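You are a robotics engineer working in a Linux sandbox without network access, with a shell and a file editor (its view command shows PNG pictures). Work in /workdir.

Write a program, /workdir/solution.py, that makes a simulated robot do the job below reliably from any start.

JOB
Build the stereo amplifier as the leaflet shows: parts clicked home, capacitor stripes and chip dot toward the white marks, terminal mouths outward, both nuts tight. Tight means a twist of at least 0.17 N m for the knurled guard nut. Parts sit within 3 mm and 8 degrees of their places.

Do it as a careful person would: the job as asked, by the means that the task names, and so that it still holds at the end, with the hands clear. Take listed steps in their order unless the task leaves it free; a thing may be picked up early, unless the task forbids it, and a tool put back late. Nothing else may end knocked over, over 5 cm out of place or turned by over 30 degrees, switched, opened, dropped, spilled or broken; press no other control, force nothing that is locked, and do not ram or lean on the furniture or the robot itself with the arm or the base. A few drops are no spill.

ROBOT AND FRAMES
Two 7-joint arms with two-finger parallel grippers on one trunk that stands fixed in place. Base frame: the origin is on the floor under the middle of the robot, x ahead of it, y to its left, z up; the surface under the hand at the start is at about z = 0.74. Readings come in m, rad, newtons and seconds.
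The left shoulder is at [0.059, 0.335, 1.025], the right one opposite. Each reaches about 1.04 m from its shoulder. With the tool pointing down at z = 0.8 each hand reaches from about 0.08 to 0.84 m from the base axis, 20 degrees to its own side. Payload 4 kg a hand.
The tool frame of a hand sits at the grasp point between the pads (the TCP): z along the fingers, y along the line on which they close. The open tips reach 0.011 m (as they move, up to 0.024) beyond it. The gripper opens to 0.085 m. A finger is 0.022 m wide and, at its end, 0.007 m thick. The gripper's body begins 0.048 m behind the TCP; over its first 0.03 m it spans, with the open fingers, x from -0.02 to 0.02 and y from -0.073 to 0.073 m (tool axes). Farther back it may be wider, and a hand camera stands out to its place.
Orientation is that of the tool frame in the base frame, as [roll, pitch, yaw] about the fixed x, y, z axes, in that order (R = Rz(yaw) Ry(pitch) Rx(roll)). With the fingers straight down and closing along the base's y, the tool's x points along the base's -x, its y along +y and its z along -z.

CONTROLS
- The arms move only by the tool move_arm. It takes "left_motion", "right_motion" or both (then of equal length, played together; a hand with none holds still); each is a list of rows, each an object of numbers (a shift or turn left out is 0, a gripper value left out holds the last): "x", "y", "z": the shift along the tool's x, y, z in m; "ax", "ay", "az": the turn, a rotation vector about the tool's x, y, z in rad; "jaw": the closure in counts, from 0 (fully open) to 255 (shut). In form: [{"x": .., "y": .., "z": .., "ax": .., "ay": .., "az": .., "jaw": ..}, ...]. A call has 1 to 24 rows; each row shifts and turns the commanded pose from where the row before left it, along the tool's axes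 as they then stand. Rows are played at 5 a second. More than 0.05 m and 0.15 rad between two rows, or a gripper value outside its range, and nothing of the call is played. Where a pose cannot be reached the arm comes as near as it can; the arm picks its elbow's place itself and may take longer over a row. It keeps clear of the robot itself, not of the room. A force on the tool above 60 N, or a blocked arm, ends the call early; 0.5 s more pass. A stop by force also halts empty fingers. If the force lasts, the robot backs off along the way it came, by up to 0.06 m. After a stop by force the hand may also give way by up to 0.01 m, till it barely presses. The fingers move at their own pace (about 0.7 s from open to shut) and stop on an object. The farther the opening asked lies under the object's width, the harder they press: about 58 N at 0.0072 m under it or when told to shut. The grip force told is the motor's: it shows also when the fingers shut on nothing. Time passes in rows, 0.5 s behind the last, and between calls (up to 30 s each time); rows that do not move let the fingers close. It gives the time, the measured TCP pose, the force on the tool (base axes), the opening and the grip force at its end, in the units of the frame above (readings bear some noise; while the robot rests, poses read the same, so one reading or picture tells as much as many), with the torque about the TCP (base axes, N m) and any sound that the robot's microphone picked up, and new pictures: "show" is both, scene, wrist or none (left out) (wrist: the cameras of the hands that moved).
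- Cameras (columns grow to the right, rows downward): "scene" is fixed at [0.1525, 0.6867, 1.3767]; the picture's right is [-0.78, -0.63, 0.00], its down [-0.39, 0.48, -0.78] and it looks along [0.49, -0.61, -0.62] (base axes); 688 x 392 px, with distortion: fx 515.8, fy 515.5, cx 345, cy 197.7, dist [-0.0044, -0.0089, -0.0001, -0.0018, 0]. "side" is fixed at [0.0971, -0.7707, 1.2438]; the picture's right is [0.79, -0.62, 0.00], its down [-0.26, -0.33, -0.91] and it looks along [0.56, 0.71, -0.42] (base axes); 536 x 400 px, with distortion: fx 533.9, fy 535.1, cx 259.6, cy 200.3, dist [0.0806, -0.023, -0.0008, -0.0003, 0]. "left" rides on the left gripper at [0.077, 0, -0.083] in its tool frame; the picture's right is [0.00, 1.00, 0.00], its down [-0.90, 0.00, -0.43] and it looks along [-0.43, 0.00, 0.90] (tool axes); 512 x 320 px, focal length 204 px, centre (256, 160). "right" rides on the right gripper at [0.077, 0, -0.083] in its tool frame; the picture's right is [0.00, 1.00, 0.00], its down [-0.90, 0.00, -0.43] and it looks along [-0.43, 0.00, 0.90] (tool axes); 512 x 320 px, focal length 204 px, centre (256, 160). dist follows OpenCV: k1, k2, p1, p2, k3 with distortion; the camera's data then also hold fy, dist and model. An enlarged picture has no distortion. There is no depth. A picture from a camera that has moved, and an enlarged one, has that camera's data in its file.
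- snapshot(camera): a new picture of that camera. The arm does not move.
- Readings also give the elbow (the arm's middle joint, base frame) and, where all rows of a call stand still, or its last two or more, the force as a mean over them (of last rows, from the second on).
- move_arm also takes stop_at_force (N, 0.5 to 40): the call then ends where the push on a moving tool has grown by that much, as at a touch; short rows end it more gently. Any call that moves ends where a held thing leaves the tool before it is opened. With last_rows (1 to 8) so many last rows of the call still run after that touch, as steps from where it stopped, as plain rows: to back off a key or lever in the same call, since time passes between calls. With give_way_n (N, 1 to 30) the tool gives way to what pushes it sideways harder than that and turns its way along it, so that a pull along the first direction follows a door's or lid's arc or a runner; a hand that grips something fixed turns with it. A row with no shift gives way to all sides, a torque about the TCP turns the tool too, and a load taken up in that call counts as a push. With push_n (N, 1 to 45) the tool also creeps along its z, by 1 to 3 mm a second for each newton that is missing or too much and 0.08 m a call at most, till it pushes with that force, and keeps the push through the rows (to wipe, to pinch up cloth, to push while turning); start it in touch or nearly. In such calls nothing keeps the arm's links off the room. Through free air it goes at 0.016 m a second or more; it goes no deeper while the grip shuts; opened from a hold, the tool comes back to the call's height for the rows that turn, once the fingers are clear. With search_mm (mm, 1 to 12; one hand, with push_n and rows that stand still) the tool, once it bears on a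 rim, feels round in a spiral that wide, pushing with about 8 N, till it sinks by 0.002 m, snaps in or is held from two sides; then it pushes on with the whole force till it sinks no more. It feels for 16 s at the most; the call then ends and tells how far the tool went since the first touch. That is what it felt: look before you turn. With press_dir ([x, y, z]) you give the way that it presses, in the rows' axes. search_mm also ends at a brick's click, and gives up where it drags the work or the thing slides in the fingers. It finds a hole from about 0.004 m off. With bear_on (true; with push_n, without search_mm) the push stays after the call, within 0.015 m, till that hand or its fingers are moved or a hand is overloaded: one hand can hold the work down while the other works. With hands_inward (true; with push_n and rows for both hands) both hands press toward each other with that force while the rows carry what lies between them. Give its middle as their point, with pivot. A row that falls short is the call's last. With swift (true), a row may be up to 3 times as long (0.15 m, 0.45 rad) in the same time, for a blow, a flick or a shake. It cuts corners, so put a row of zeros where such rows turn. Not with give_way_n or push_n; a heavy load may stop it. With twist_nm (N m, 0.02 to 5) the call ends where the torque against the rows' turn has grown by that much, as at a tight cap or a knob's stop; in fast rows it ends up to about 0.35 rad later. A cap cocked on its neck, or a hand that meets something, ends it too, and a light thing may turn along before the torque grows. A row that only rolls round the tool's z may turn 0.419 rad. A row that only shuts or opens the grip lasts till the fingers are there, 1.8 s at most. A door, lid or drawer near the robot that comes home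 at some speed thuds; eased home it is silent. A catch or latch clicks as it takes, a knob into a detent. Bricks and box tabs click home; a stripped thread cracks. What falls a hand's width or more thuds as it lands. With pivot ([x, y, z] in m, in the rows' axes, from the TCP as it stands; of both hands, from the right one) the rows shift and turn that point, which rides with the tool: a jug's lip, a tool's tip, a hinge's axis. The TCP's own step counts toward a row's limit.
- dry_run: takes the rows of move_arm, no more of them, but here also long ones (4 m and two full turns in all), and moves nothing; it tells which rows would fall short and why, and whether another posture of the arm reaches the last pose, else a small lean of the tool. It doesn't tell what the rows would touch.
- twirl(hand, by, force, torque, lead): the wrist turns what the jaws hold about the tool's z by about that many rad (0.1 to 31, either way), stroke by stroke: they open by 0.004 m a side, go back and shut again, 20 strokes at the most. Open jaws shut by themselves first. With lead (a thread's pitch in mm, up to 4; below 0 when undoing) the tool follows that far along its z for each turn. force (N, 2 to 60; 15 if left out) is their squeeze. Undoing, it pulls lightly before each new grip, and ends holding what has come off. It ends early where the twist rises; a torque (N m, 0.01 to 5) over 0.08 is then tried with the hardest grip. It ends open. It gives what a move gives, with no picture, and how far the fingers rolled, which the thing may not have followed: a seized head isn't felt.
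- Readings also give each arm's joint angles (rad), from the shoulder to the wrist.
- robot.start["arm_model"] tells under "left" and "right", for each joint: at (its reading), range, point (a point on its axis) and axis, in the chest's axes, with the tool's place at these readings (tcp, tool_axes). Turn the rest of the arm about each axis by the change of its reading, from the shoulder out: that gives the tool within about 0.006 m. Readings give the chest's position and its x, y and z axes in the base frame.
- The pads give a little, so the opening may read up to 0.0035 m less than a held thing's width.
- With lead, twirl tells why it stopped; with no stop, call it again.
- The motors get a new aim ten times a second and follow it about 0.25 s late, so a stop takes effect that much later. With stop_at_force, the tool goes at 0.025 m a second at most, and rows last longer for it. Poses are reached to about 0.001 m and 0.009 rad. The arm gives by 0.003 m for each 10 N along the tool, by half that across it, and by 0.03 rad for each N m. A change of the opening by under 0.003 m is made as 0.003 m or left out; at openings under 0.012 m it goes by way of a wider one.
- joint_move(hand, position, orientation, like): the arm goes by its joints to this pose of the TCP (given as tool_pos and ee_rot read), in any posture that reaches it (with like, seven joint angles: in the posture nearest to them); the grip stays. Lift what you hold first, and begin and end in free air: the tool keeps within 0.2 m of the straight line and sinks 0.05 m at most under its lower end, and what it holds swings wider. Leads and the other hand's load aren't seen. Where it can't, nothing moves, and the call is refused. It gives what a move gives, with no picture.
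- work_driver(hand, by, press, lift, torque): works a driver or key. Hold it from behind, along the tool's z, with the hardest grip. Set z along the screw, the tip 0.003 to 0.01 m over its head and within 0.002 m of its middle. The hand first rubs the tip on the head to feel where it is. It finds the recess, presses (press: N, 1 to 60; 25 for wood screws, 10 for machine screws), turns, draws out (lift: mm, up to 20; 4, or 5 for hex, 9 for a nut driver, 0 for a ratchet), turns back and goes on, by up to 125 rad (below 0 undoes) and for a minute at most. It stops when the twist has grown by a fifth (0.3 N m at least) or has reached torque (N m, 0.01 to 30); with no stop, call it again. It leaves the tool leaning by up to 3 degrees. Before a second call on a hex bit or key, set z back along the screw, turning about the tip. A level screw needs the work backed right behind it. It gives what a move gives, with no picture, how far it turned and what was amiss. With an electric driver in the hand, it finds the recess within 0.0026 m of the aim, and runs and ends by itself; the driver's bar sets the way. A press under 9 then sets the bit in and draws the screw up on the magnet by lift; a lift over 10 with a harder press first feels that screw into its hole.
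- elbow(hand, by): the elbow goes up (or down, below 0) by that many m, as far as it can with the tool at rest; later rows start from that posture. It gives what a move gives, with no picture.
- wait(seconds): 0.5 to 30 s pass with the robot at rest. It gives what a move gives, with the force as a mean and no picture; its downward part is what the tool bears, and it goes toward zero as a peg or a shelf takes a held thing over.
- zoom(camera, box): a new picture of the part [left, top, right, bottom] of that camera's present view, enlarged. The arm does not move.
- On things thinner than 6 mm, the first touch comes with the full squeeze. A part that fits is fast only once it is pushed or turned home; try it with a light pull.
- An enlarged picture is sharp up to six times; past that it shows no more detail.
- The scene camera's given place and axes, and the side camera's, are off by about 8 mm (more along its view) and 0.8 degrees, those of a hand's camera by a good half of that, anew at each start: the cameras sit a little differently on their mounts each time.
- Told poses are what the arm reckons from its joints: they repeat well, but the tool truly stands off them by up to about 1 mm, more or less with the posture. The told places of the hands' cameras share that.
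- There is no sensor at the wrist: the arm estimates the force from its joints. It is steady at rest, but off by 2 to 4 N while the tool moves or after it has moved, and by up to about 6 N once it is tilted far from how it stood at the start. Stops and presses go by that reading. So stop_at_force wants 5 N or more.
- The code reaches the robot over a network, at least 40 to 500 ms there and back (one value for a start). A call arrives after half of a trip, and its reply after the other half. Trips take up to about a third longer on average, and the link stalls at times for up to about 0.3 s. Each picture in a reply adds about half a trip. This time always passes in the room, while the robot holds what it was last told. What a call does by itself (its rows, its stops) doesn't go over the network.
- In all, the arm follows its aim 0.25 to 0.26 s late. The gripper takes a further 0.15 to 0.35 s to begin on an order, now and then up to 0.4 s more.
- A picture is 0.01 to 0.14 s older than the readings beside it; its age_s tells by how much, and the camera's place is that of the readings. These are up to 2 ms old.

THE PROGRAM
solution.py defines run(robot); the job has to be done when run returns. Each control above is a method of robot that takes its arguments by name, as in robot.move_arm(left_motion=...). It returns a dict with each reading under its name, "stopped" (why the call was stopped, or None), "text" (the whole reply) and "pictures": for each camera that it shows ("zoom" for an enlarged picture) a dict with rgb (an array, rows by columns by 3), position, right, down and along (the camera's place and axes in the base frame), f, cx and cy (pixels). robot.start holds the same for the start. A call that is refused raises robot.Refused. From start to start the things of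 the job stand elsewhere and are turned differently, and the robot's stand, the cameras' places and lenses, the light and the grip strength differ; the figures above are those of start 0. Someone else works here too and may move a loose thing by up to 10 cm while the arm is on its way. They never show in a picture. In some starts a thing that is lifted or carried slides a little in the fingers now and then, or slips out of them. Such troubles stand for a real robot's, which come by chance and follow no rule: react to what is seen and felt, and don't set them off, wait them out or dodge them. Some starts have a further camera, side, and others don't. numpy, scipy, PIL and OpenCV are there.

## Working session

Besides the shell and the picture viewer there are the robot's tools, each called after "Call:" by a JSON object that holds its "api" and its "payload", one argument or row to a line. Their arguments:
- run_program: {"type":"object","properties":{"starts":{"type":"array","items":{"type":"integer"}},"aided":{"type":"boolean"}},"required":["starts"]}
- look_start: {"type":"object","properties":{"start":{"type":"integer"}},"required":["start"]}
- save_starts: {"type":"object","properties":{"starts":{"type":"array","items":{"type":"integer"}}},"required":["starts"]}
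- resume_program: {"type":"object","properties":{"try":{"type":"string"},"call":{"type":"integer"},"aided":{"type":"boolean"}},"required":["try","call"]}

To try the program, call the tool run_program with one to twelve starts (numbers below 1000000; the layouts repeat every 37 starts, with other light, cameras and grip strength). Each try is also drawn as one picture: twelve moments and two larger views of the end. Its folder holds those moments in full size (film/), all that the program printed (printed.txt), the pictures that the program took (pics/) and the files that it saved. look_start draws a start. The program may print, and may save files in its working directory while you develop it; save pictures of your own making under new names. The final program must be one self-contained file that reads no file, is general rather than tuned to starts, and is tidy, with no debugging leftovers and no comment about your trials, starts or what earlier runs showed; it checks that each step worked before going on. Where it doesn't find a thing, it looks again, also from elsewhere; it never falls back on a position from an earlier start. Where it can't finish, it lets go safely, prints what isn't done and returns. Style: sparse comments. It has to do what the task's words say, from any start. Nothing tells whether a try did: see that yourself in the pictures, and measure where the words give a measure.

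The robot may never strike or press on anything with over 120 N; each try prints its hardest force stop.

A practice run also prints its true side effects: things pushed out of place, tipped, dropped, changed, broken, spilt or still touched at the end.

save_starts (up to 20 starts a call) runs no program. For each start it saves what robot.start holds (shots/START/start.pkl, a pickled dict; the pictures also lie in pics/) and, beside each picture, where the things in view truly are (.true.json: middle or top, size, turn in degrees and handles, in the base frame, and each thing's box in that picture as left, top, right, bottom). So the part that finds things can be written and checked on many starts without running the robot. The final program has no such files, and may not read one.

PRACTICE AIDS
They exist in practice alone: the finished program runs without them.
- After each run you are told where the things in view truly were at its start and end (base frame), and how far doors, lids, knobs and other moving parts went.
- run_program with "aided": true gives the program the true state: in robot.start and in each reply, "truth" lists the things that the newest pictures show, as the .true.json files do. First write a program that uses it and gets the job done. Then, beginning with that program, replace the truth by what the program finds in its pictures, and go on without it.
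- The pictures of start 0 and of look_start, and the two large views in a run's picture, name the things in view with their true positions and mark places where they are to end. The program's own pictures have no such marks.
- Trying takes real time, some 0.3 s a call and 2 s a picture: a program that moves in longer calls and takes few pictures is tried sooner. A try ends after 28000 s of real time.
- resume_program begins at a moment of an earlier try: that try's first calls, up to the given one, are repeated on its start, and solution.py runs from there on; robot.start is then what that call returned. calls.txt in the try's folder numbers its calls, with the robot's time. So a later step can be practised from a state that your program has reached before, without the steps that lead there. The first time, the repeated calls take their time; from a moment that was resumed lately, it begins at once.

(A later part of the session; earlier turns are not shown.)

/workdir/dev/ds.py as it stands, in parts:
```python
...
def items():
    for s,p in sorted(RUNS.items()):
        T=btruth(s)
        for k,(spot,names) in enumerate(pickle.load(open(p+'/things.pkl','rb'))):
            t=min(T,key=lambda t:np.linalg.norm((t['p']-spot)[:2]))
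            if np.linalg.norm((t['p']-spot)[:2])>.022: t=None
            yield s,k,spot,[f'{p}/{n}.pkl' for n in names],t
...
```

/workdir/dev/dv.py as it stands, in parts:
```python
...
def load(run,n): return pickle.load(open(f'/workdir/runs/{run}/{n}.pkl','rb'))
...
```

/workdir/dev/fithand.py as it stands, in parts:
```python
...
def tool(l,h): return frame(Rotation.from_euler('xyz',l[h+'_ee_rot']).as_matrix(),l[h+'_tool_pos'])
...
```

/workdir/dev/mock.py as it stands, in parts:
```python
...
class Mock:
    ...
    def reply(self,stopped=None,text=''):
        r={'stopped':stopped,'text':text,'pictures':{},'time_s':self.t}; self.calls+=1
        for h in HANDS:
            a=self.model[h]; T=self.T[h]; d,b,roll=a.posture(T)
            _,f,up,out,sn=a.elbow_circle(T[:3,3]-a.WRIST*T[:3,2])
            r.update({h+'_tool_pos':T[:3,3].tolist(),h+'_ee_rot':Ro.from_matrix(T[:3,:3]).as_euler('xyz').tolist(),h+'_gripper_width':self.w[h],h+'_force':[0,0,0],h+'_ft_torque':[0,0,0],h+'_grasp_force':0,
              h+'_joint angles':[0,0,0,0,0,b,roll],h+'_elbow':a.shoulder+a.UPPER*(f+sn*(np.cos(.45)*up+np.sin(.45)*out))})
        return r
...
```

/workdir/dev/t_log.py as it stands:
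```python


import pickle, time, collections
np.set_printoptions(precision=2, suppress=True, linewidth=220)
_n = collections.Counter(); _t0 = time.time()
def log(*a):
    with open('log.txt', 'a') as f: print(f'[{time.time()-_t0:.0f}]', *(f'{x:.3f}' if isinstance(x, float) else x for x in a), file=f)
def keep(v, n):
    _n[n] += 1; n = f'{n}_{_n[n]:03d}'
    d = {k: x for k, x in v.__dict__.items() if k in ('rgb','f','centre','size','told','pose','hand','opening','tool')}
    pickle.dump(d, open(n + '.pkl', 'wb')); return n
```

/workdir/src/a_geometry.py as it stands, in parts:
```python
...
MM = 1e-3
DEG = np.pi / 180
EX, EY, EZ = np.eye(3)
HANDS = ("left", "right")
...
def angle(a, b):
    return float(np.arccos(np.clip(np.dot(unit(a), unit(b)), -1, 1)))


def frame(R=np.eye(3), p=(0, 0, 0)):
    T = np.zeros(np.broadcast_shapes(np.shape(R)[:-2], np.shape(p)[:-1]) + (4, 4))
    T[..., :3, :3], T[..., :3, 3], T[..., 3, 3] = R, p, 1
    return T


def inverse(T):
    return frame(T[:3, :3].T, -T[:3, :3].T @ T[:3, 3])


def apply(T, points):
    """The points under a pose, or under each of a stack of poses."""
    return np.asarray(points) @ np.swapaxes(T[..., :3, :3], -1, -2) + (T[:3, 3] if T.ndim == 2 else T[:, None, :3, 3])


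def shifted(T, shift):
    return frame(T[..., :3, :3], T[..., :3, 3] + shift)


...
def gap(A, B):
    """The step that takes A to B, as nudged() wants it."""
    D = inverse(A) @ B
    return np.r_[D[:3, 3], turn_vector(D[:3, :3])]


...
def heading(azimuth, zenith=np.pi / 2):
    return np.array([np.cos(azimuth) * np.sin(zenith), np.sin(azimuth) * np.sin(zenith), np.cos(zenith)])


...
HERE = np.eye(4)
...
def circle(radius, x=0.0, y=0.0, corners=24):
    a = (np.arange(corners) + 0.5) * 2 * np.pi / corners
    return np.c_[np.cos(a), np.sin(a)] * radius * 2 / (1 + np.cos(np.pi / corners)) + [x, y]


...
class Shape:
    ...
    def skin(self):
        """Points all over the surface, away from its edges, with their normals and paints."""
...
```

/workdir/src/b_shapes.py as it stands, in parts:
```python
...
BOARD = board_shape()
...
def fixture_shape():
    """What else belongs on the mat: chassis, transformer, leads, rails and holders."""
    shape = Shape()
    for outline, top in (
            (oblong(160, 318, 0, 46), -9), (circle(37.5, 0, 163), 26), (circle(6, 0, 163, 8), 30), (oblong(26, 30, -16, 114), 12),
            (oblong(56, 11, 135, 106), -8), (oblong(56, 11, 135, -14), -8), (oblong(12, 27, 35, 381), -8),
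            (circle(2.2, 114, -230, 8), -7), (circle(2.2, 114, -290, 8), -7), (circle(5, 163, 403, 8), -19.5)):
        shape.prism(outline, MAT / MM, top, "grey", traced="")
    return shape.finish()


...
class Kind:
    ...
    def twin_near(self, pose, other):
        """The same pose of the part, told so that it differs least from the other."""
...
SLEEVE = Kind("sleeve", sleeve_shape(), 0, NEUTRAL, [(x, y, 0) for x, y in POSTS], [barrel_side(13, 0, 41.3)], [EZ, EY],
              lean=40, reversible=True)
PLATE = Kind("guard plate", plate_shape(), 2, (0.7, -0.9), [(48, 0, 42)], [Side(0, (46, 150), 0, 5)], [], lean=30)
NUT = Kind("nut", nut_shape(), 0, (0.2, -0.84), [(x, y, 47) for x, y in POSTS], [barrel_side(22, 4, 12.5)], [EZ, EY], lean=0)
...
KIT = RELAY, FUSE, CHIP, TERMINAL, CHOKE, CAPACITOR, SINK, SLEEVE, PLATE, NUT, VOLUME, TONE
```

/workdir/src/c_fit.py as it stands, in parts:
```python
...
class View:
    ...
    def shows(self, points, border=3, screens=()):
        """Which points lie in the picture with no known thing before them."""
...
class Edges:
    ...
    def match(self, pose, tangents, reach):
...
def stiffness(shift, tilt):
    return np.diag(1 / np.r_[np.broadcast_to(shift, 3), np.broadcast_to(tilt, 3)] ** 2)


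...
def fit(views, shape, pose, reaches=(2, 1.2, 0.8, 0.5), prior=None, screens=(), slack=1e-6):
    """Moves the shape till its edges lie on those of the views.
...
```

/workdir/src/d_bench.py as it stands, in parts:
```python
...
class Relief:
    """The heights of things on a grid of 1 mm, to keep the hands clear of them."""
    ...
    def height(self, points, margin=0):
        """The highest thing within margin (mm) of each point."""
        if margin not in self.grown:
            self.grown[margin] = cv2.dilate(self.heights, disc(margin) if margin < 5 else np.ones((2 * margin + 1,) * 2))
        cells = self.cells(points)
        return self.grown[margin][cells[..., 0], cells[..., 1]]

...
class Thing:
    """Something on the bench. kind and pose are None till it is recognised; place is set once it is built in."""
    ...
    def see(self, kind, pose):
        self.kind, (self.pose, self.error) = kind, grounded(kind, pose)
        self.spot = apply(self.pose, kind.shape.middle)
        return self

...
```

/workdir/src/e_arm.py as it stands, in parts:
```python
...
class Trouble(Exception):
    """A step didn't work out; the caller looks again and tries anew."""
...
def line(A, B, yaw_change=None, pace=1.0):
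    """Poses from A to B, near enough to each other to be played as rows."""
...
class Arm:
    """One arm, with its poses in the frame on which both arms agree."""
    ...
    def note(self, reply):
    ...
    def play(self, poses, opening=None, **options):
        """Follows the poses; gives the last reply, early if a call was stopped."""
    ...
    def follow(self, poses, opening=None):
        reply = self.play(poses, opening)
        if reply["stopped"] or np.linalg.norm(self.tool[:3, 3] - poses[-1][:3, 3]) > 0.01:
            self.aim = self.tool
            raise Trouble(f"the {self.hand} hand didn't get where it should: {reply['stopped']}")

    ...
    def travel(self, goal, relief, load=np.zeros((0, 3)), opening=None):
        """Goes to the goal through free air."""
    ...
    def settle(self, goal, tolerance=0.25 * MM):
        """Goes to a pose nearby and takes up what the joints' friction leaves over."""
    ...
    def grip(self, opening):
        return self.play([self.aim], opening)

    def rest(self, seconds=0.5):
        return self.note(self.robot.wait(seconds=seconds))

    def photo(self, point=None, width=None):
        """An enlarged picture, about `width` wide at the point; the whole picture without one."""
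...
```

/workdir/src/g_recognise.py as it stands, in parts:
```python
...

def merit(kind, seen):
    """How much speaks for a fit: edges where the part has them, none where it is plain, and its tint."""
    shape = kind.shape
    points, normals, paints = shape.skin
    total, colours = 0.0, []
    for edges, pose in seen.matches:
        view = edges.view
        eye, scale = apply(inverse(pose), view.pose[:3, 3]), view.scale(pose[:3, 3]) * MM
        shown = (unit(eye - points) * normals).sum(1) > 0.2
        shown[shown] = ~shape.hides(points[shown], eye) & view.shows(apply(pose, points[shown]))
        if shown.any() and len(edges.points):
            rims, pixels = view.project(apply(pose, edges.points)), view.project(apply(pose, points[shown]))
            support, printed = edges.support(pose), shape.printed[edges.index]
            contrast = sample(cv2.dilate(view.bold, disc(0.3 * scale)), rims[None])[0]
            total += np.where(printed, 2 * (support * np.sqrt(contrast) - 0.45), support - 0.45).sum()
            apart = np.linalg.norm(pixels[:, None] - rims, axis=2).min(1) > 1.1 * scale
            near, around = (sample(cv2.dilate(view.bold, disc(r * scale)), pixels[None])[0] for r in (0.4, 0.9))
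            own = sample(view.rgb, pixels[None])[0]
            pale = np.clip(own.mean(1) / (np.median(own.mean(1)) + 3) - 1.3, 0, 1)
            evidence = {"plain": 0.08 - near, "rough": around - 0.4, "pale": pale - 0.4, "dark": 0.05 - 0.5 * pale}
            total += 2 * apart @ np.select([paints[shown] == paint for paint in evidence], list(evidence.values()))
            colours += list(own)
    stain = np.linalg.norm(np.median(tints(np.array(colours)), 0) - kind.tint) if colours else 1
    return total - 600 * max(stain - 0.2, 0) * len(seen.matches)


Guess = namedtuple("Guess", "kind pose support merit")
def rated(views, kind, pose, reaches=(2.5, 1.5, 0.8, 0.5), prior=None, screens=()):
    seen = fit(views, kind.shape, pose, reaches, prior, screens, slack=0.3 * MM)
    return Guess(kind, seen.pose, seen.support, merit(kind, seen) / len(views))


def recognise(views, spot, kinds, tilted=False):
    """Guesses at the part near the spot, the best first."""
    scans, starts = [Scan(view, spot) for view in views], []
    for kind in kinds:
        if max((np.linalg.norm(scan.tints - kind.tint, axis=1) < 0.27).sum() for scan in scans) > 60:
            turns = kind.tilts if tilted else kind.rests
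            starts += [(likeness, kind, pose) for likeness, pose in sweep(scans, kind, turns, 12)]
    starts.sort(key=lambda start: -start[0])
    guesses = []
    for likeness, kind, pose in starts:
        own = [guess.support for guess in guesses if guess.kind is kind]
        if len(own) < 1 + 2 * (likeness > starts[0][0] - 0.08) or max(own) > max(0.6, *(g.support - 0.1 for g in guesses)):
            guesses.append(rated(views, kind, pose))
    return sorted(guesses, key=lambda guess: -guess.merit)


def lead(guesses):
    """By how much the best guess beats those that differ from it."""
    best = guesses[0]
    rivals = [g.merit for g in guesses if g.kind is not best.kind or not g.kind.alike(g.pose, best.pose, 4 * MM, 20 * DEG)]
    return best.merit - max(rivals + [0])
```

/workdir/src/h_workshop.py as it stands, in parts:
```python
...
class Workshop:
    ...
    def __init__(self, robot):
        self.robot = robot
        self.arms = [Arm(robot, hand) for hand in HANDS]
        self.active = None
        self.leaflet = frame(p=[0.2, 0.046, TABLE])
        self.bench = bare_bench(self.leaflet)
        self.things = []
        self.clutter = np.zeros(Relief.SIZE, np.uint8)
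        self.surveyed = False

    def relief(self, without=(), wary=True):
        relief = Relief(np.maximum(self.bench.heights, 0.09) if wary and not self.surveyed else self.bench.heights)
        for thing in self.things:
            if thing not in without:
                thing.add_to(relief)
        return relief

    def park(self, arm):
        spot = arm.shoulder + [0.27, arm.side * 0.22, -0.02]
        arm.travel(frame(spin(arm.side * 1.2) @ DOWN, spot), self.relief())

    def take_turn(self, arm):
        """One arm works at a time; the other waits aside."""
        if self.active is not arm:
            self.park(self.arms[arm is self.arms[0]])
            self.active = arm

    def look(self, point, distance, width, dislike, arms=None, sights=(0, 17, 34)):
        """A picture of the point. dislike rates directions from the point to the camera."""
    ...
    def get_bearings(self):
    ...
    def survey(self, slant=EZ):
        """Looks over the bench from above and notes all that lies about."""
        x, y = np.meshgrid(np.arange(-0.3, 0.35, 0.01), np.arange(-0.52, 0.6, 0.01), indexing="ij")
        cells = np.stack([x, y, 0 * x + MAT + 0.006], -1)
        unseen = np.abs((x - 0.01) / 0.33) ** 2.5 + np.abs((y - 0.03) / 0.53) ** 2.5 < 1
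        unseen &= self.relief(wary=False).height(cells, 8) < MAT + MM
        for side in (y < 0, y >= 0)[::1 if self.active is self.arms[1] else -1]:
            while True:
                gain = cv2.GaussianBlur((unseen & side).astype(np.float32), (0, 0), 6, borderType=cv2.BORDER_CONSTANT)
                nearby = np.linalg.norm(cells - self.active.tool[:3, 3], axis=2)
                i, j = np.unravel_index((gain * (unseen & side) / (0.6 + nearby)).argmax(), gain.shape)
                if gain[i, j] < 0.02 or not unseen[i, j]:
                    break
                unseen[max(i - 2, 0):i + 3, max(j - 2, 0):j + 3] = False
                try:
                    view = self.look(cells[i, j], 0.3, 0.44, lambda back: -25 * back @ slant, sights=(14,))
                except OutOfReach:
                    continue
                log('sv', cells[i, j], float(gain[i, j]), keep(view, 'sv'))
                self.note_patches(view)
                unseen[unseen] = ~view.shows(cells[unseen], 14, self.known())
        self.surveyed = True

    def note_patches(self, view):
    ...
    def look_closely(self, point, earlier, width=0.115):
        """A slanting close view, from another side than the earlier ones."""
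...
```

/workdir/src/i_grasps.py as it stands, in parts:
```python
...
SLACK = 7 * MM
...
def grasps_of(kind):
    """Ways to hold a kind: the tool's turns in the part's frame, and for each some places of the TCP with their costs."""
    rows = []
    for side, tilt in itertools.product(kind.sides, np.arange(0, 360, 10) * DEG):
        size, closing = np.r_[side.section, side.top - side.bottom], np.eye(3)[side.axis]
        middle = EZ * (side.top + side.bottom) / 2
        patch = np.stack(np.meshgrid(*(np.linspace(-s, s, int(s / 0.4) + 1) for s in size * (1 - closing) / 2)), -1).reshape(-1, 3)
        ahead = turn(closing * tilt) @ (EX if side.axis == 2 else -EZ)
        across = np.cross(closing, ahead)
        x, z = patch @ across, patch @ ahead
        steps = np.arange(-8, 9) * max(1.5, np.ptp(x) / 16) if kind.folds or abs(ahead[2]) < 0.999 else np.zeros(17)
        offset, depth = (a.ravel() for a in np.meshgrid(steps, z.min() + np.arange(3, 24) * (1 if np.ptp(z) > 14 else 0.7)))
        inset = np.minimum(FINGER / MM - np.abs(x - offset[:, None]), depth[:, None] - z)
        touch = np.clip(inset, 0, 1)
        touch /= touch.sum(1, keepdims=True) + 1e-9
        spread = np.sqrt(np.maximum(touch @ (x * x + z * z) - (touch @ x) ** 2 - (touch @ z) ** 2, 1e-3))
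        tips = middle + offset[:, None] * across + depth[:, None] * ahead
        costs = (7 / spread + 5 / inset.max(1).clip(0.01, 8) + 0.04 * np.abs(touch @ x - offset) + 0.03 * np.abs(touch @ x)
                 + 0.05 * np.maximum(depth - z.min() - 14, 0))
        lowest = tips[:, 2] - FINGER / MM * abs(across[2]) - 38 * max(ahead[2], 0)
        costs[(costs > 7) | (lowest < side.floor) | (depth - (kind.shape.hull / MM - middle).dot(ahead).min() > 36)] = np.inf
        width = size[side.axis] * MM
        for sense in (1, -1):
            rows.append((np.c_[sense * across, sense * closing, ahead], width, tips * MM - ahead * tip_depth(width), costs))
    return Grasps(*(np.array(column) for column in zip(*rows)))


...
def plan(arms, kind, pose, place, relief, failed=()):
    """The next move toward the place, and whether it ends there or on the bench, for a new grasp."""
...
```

```bash
cd /workdir; sed -i 's/costs\[(costs > 7)/costs[(costs > 11)/' src/i_grasps.py; sed -i 's/(circle(2.2, 114, -230, 8), -7), (circle(2.2, 114, -290, 8), -7), /*((circle(2.2, 114, y, 8), -7) for y in (-170, -230, -290)), /' src/b_shapes.py
python3 - <<'EOF'
h=open('/workdir/src/h_workshop.py').read()
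h=h.replace("        self.surveyed = False\n","        self.surveyed = False\n        self.overviews = []\n",1)
h=h.replace("""                self.note_patches(view)
""","""                self.note_patches(view)
                self.overviews.append(view)
""")
h+='''
    def missing(self):
        return [kind for kind in KIT if sum(thing.kind is kind for thing in self.things) < len(kind.places)]

    def screens(self, near, without=None):
        return [(t.kind.shape, t.pose) for t in self.things if t.kind and t is not without and np.linalg.norm(t.spot - near) < 0.13]

    def guesses(self, views, spot, tilted):
        found = recognise(views, spot, [kind for kind in self.missing() if kind is not PLATE], tilted, self.screens(spot))
        spots = np.array([thing.spot for thing in self.things if thing.kind] + [EZ])
        return [g for g in found if np.linalg.norm(spots - apply(g.pose, g.kind.shape.middle), axis=1).min() > 0.01]

    def examine(self, thing):
        """Looks at a thing from several sides; it stays on the list only if it is a missing part."""
        views, spot = [], thing.spot
        try:
            while len(views) < 4:
                views.append(self.look_closely(spot, views))
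                guesses = self.guesses(views, spot, False)
                if len(views) > 1 and not (guesses and convincing(guesses[0])):
                    guesses = sorted(guesses + self.guesses(views, spot, True), key=lambda guess: -guess.merit)
                best = guesses[0] if guesses else Guess(None, None, 0, 0)
                log('exam', spot * 1e3, keep(views[-1], 'close'), best.kind and best.kind.name, best.support, best.merit, guesses and lead(guesses))
                if len(views) > 1 and convincing(best) and lead(guesses) > (15, 10, 4)[len(views) - 2]:
                    return thing.see(best.kind, best.pose)
                if len(views) > 1 and best.merit < (0, 15, 15)[len(views) - 2]:
                    break
                if convincing(best):
                    spot = apply(best.pose, best.kind.shape.middle)
        except OutOfReach:
            pass
        self.things.remove(thing)

    def examine_all(self):
        """Examines things, the likeliest and nearest first, till no part is missing."""
        done = []
        for second_thought in (False, True):
            while self.missing():
                spots = np.array([thing.spot for thing in self.things if thing.kind] + [EZ])
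                todo = [thing for thing in self.things if not thing.kind]
                if not todo:
                    break
                thing = min(todo, key=lambda t: max(t.doubt, 0.9) + 1.5 * np.linalg.norm(t.spot - self.active.tool[:3, 3])
                            + 4 * (np.linalg.norm((spots - t.spot)[:, :2], axis=1).min() < 0.03))
                if any(np.linalg.norm(thing.spot - spot) < 0.008 for spot in done):
                    self.things.remove(thing)
                else:
                    done.append(thing.spot)
                    self.examine(thing)
            if self.missing() and not second_thought:
                for view in self.overviews:
                    self.note_patches(view)
        self.things, self.overviews = [thing for thing in self.things if thing.kind], []

    def find_plate(self):
        """The guard plate comes on rails behind the board."""
        spot = np.array([0.135, 0.046, -0.005])
        for zenith in (10, 20, 0):
            view = self.look(spot, 0.27, 0.4, lambda back: -25 * back @ heading(np.pi, zenith * DEG))
            starts = [frame(p=spot + np.array([x, y, -2.5]) * MM) for x in (0, -6, 6) for y in (0, -8, 8)]
            best = max((rated([view], PLATE, T, (6, 4, 2, 1, 0.7), (T, stiffness([0.01, 0.01, 0.0003], [0.001, 0.003, 0.1])))
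                        for T in starts), key=lambda guess: guess.support)
            log('plate', best.support, best.merit, gap(HERE, best.pose) * 1e3, keep(view, 'plate'))
            if best.support > 0.6:
                return self.things.append(Thing(spot).see(PLATE, best.pose))
        raise Trouble("the guard plate isn't on its rails")
'''
open('/workdir/src/h_workshop.py','w').write(h)
g=open('/workdir/src/g_recognise.py').read()
g=g.replace("def recognise(views, spot, kinds, tilted=False):","def convincing(guess):\n    return guess.support > 0.66 and guess.merit > 24\n\n\ndef recognise(views, spot, kinds, tilted=False, screens=()):")
g=g.replace("guesses.append(rated(views, kind, pose))","guesses.append(rated(views, kind, pose, screens=screens))")
g=g.replace("def merit(kind, seen):","def merit(kind, seen, screens):").replace("view.shows(apply(pose, points[shown]))","view.shows(apply(pose, points[shown]), screens=screens)").replace("merit(kind, seen) /","merit(kind, seen, screens) /")
g+='''

def held_loosely(pose, axes, shift, tilt):
    """A prior for fit() whose shifts and tilts are told along other axes, about the part's origin."""
    Q = np.kron(np.eye(2), axes.T @ pose[:3, :3])
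    return pose, Q.T @ stiffness(np.array(shift) * MM, np.array(tilt) * DEG) @ Q
'''
open('/workdir/src/g_recognise.py','w').write(g)
EOF
cat > src/j_assembly.py <<'EOF'


# ---------------------------------------------------------------- taking parts and putting them in

class Gone(Trouble):
    """A part isn't where it was."""


def lifted(T, height):
    return shifted(T, EZ * height)


class Assembly(Workshop):

    def window(self, kind):
        return min(0.075 + 2.2 * kind.shape.radius, 0.4)

    def sight(self, arm, thing, pose):
        """The part's pose as the hand above it sees it."""
        kind = thing.kind
        arm.rest()
        view = arm.photo(thing.spot, self.window(kind))
        prior = held_loosely(pose, np.eye(3), (3, 3, 0.25), (0.3, 0.3, 4))
        seen = rated([view], kind, pose, (3, 2, 1, 0.6, 0.5), prior, self.screens(thing.spot, thing))
        log('sight', keep(view, 'sight'), seen.support, seen.merit, (seen.pose[:3, 3] - pose[:3, 3]) * 1e3, gap(pose, seen.pose)[3:] / DEG)
        if not convincing(seen):
            raise Gone(f"the {kind.name} isn't where it was")
        return kind.twin_near(seen.pose, pose)

    def pick(self, thing, move):
        """Takes the part; gives its pose in the tool's frame."""
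        arm, kind = move.arm, thing.kind
        self.take_turn(arm)
        pose = lifted(move.start, thing.error)
        arm.travel(lifted(pose @ move.hold, 0.05), self.relief(), opening=move.width + SLACK)
        pose = self.sight(arm, thing, pose)
        grasp = pose @ move.hold
        arm.follow(line(arm.aim, lifted(grasp, 0.035)))
        reply = arm.play(line(arm.aim, grasp), stop_at_force=9)
        log('down', reply['stopped'], gap(grasp, arm.tool) * 1e3, arm.force, arm.opening * 1e3)
        if reply["stopped"] and np.linalg.norm(arm.tool[:3, 3] - grasp[:3, 3]) > 2 * MM:
            arm.follow(line(arm.aim, lifted(arm.aim, 0.05)))
            raise Trouble(f"the fingers met something beside the {kind.name}")
        arm.settle(grasp, 0.5 * MM)
        held, middle = inverse(move.hold), kind.shape.middle
        held = shifted(held, (apply(inverse(arm.tool) @ pose, middle) - apply(held, middle)) * [1, 0, 1])
        arm.grip(move.width - 9 * MM)
        log('grip', arm.opening * 1e3, move.width * 1e3, arm.force, gap(grasp, arm.tool) * 1e3, arm.reply[arm.hand + '_grasp_force'])
        arm.follow(line(arm.aim, lifted(arm.aim, 0.012)) + line(lifted(arm.aim, 0.012), lifted(arm.aim, 0.045)))
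        log('lift', arm.opening * 1e3, arm.force, arm.reply[arm.hand + '_grasp_force'])
        return held

    def carry(self, arm, thing, held, goal):
        shape = thing.kind.shape
        arm.travel(goal, self.relief([thing]), apply(held, np.vstack([shape.hull[::3], shape.edge[::8]])))

    def in_hand(self, arm, view, kind, held):
        """How the part sits between the pads."""
        pose = view.tool @ held
        seen = rated([view], kind, pose, (2.5, 1.5, 0.8, 0.5), held_loosely(pose, view.tool[:3, :3], (0.5, 0.3, 0.5), (0.3, 2, 0.3)))
        new = inverse(view.tool) @ kind.twin_near(seen.pose, pose)
        log('hand', seen.support, seen.merit, (apply(new, kind.shape.middle) - apply(held, kind.shape.middle)) * 1e3, held[:3, :3] @ gap(held, new)[3:] / DEG)
        return new

    def put_down(self, thing, move, held):
        arm, kind = move.arm, thing.kind
        self.carry(arm, thing, held, lifted(move.end @ inverse(held), 0.03))
        arm.rest()
        view = arm.photo(apply(arm.tool @ held, kind.shape.middle), self.window(kind)); keep(view, 'stage')
        held = self.in_hand(arm, view, kind, held)
        goal = move.end @ inverse(held)
        arm.follow(line(arm.aim, lifted(goal, 0.008)))
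        reply = arm.play(line(arm.aim, lifted(goal, -1.2 * MM), pace=0.1), stop_at_force=6)
        log('put', reply['stopped'], (arm.tool[:3, 3] - goal[:3, 3]) * 1e3, arm.force)
        pose = arm.tool @ held
        arm.grip(move.width + SLACK)
        arm.follow(line(arm.aim, lifted(arm.aim, 0.05)))
        thing.see(kind, pose)

    def line_up(self, thing, move, held):
        """Brings the part over its place; gives the hold, the board's pose as seen, and the height of the rim."""
        arm, kind = move.arm, thing.kind
        rim = self.relief([thing]).height(apply(move.end, np.vstack([kind.shape.skin[0], kind.shape.hull])), 1).max() - move.end[2, 3]
        self.carry(arm, thing, held, lifted(move.end @ inverse(held), rim + 0.007))
        arm.rest()
        middle = apply(arm.tool @ held, kind.shape.middle)
        view = arm.photo((middle + move.end[:3, 3]) / 2, self.window(kind) + 0.04 + rim); n = keep(view, 'hover')
        held = self.in_hand(arm, view, kind, held)
        screens = self.screens(move.end[:3, 3], thing) + [(kind.shape, view.tool @ held)]
        board = fit([view], BOARD, HERE, (2, 1.2, 0.8, 0.5), (HERE, stiffness(MM, 0.1 * DEG)), screens)
        log('board', n, board.support, len(board.matches[0][0].points), ((board.pose @ move.end)[:3, 3] - move.end[:3, 3]) * 1e3, gap(HERE, board.pose)[3:] / DEG, 'rim', rim * 1e3)
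        return held, board.pose, rim
EOF
cat > dev/t_exp.py <<'EOF'

import traceback, re
def extra(reply):
    return ' | '.join(l for l in reply['text'].split('\n') if not re.match(r'\s*(left_|right_|time_s|chest)', l))[:400]

def checkpoint(w, name):
    robot = w.robot
    d = dict(things=[{**t.__dict__, 'kind': t.kind.name} for t in w.things if t.kind], leaflet=w.leaflet, heights=w.bench.heights, active=w.active.hand,
             arms=[{k: v for k, v in a.__dict__.items() if k not in ('robot', 'reply')} for a in w.arms])
    pickle.dump(d, open(name + '.ck', 'wb')); log('CHECKPOINT', name, 'time', w.active.reply['time_s'])

def restore(robot, path):
    d = pickle.load(open(path, 'rb')); w = Assembly.__new__(Assembly); w.robot = robot; w.arms = []
    for s in d['arms']:
        a = Arm.__new__(Arm); a.__dict__.update(s); a.robot = robot; w.arms.append(a)
    w.active = w.arms[HANDS.index(d['active'])]; w.leaflet = d['leaflet']; w.bench = Relief(d['heights']); w.surveyed = True; w.overviews = []
    w.clutter = np.zeros(Relief.SIZE, np.uint8); w.things = []
    for s in d['things']:
        t = Thing(None); t.__dict__.update(s); t.kind = [k for k in KIT if k.name == s['kind']][0]; w.things.append(t)
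    for a in w.arms: a.rest()
    return w

def insert(w, thing, move, held):
    arm, kind = move.arm, thing.kind
    held, board, rim = w.line_up(thing, move, held)
    goal = board @ move.end @ inverse(held)
    def state(tag, r): log(tag, (inverse(board) @ arm.tool @ held)[:3, 3] * 1e3, 'F', arm.force, 'w', arm.opening * 1e3, r['stopped'], extra(r))
    arm.settle(lifted(goal, rim + 2 * MM)); state('above', arm.reply)
    state('touch', arm.play(line(arm.aim, lifted(goal, -6 * MM), pace=0.1), stop_at_force=6))
    down = [float(x) for x in arm.tool[:3, :3].T @ -EZ]
    if kind is NUT:
        state('push', arm.play([arm.aim] * 4, push_n=5, press_dir=down))
        for k in range(3):
            r = arm.note(w.robot.twirl(hand=arm.hand, by=25, force=25, torque=0.25, lead=0.8)); arm.aim = arm.tool; state('twirl', r)
            if r['stopped'] or 'rose' in r['text']: break
    elif kind not in (SLEEVE, PLATE):
        for f in (12, 22, 32, 45):
            r = arm.play([arm.aim] * 6, push_n=f, press_dir=down); state(f'push{f}', r)
            if 'click' in r['text']: break
        arm.aim = arm.tool
    arm.play([arm.aim] * 2); arm.grip(move.width + SLACK); state('open', arm.reply)
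    arm.follow(line(arm.aim, lifted(arm.aim, 0.05)))
    thing.see(kind, move.end); thing.error = 0; thing.place = move.end
    arm.rest(); view = arm.photo(thing.spot, w.window(kind) + 0.04)
    seen = max((rated([view], kind, lifted(board @ move.end, z * MM), screens=w.screens(thing.spot, thing), prior=held_loosely(lifted(board @ move.end, z * MM), np.eye(3), (.3, .3, 3), (1, 1, 1))) for z in (-3, 0, 3, 6)), key=lambda g: g.merit)
    b = fit([view], BOARD, HERE, (2, 1.2, 0.8, 0.5), (HERE, stiffness(MM, 0.1 * DEG)), w.screens(thing.spot))
    log('seated', keep(view, 'seated'), seen.support, seen.merit, (inverse(b.pose) @ seen.pose)[:3, 3] * 1e3, gap(move.end, seen.pose)[3:] / DEG)

def build(w, kinds):
    for kind in kinds:
        for place in kind.places:
            c = [t for t in w.things if t.kind is kind and t.place is None]
            if not c: continue
            thing = c[0]
            try:
                for n in range(4):
                    move, last = plan(w.arms, kind, thing.true_pose, place, w.relief([thing]), thing.failed)
                    sg = lambda T: round(float(np.sign(T[2, 0]) * angle(T[:3, 2], -EZ) / DEG))
                    log('== PLAN', kind.name, move.arm.hand, sg(move.start @ move.hold), sg(move.end @ move.hold), float(move.cost), last, move.end[:3, 3] * 1e3)
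                    held = w.pick(thing, move)
                    if last: insert(w, thing, move, held); break
                    w.put_down(thing, move, held)
                    if not last: w.things.remove(thing); t = Thing(thing.spot, thing.spot[:2] + circle(.02)); w.things.append(t); thing = w.examine(t)
                    if thing is None: break
            except Trouble as e:
                log('TROUBLE', kind.name, e); a = w.active; a.grip(a.opening + .008); a.play(line(a.aim, lifted(a.aim, .05)))
            checkpoint(w, f'{kind.name}{kind.places.index(place) if len(kind.places) == 1 else [p is place for p in kind.places].index(True)}')

def run(robot):
    try:
        w = Assembly(robot)
        w.get_bearings(); w.find_plate(); w.survey(); w.examine_all()
        log('missing', [k.name for k in w.missing()]); checkpoint(w, 'found')
        build(w, KIT)
        for a in w.arms: w.park(a)
    except Exception:
        log(traceback.format_exc())
EOF
sed -i "s/f'{kind.name}{kind.places.index(place) if len(kind.places) == 1 else \[p is place for p in kind.places\].index(True)}'/kind.name[:4] + str([p is place for p in kind.places].index(True))/" dev/t_exp.py
cd dev; python3 build.py t_log.py t_exp.py; export OMP_NUM_THREADS=1 OPENBLAS_NUM_THREADS=1; python3 evalplan.py 2 4 5 6 | cut -c1-150
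```

```text
2 [23s] rela L-0>0(1.8) | fuse FAIL | chip R0>0(1.9) | term R10>10(1.9) R50>-40(5.0) | term R-0>-0(1.6) R60>-30(4.5) | chok L0>0(2.1) | chok L50>-40(7
4 [23s] rela L-20>-20(2.5) | fuse FAIL | chip L-30>-30(5.3) | term R10>10(1.9) R50>-40(5.0) | term R-13>-20(2.4) R60>-30(4.5) | chok L-0>0(2.1) | chok
5 [31s] rela L-0>0(1.9) | fuse FAIL | chip L-30>60(4.2) L0>0(2.0) | term R0>-0(1.7) R50>-40(5.0) | term R60>-30(4.9) | chok L0>0(1.9) | chok L-0>0(1.9
6 [71s] rela FAIL | fuse FAIL | chip L0>0(2.0) | term R0>-0(1.6) R50>-40(5.0) | term R-0>-0(1.6) R60>-30(4.4) | chok L0>0(1.9) | chok L-0>0(1.9) | cap
```

```bash
cd /workdir; wc -l src/*.py dev/*.py; ls runs | tail -30
```

```text
   197 src/a_geometry.py
   273 src/b_shapes.py
   180 src/c_fit.py
   107 src/d_bench.py
   210 src/e_arm.py
    96 src/f_survey.py
   134 src/g_recognise.py
   245 src/h_workshop.py
   124 src/i_grasps.py
    92 src/j_assembly.py
  1658 dev/S.py
    52 dev/ba0.py
     5 dev/build.py
     8 dev/common.py
    27 dev/ds.py
    53 dev/dv.py
    31 dev/evalplan.py
    15 dev/evalrec.py
    28 dev/evalsv.py
    42 dev/fitboard.py
    25 dev/fithand.py
    18 dev/fitparts.py
    20 dev/kindtmp.py
    45 dev/lib0.py
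    14 dev/mkposes.py
   112 dev/mock.py
    15 dev/mont.py
    52 dev/parts.py
    23 dev/q.py
    10 dev/q2.py
    12 dev/show.py
    14 dev/t_data.py
    77 dev/t_exp.py
    11 dev/t_log.py
    87 dev/t_survey.py
  4112 total
003_start0
004_start0
005_start10
005_start8
006_start10
007_start3
007_start36
008_start22
008_start3
008_start36
009_start22
010_start10
010_start22
010_start5
011_start10
011_start14
011_start2
011_start21
011_start25
011_start26
011_start27
011_start34
011_start4
011_start5
011_start6
011_start9
```

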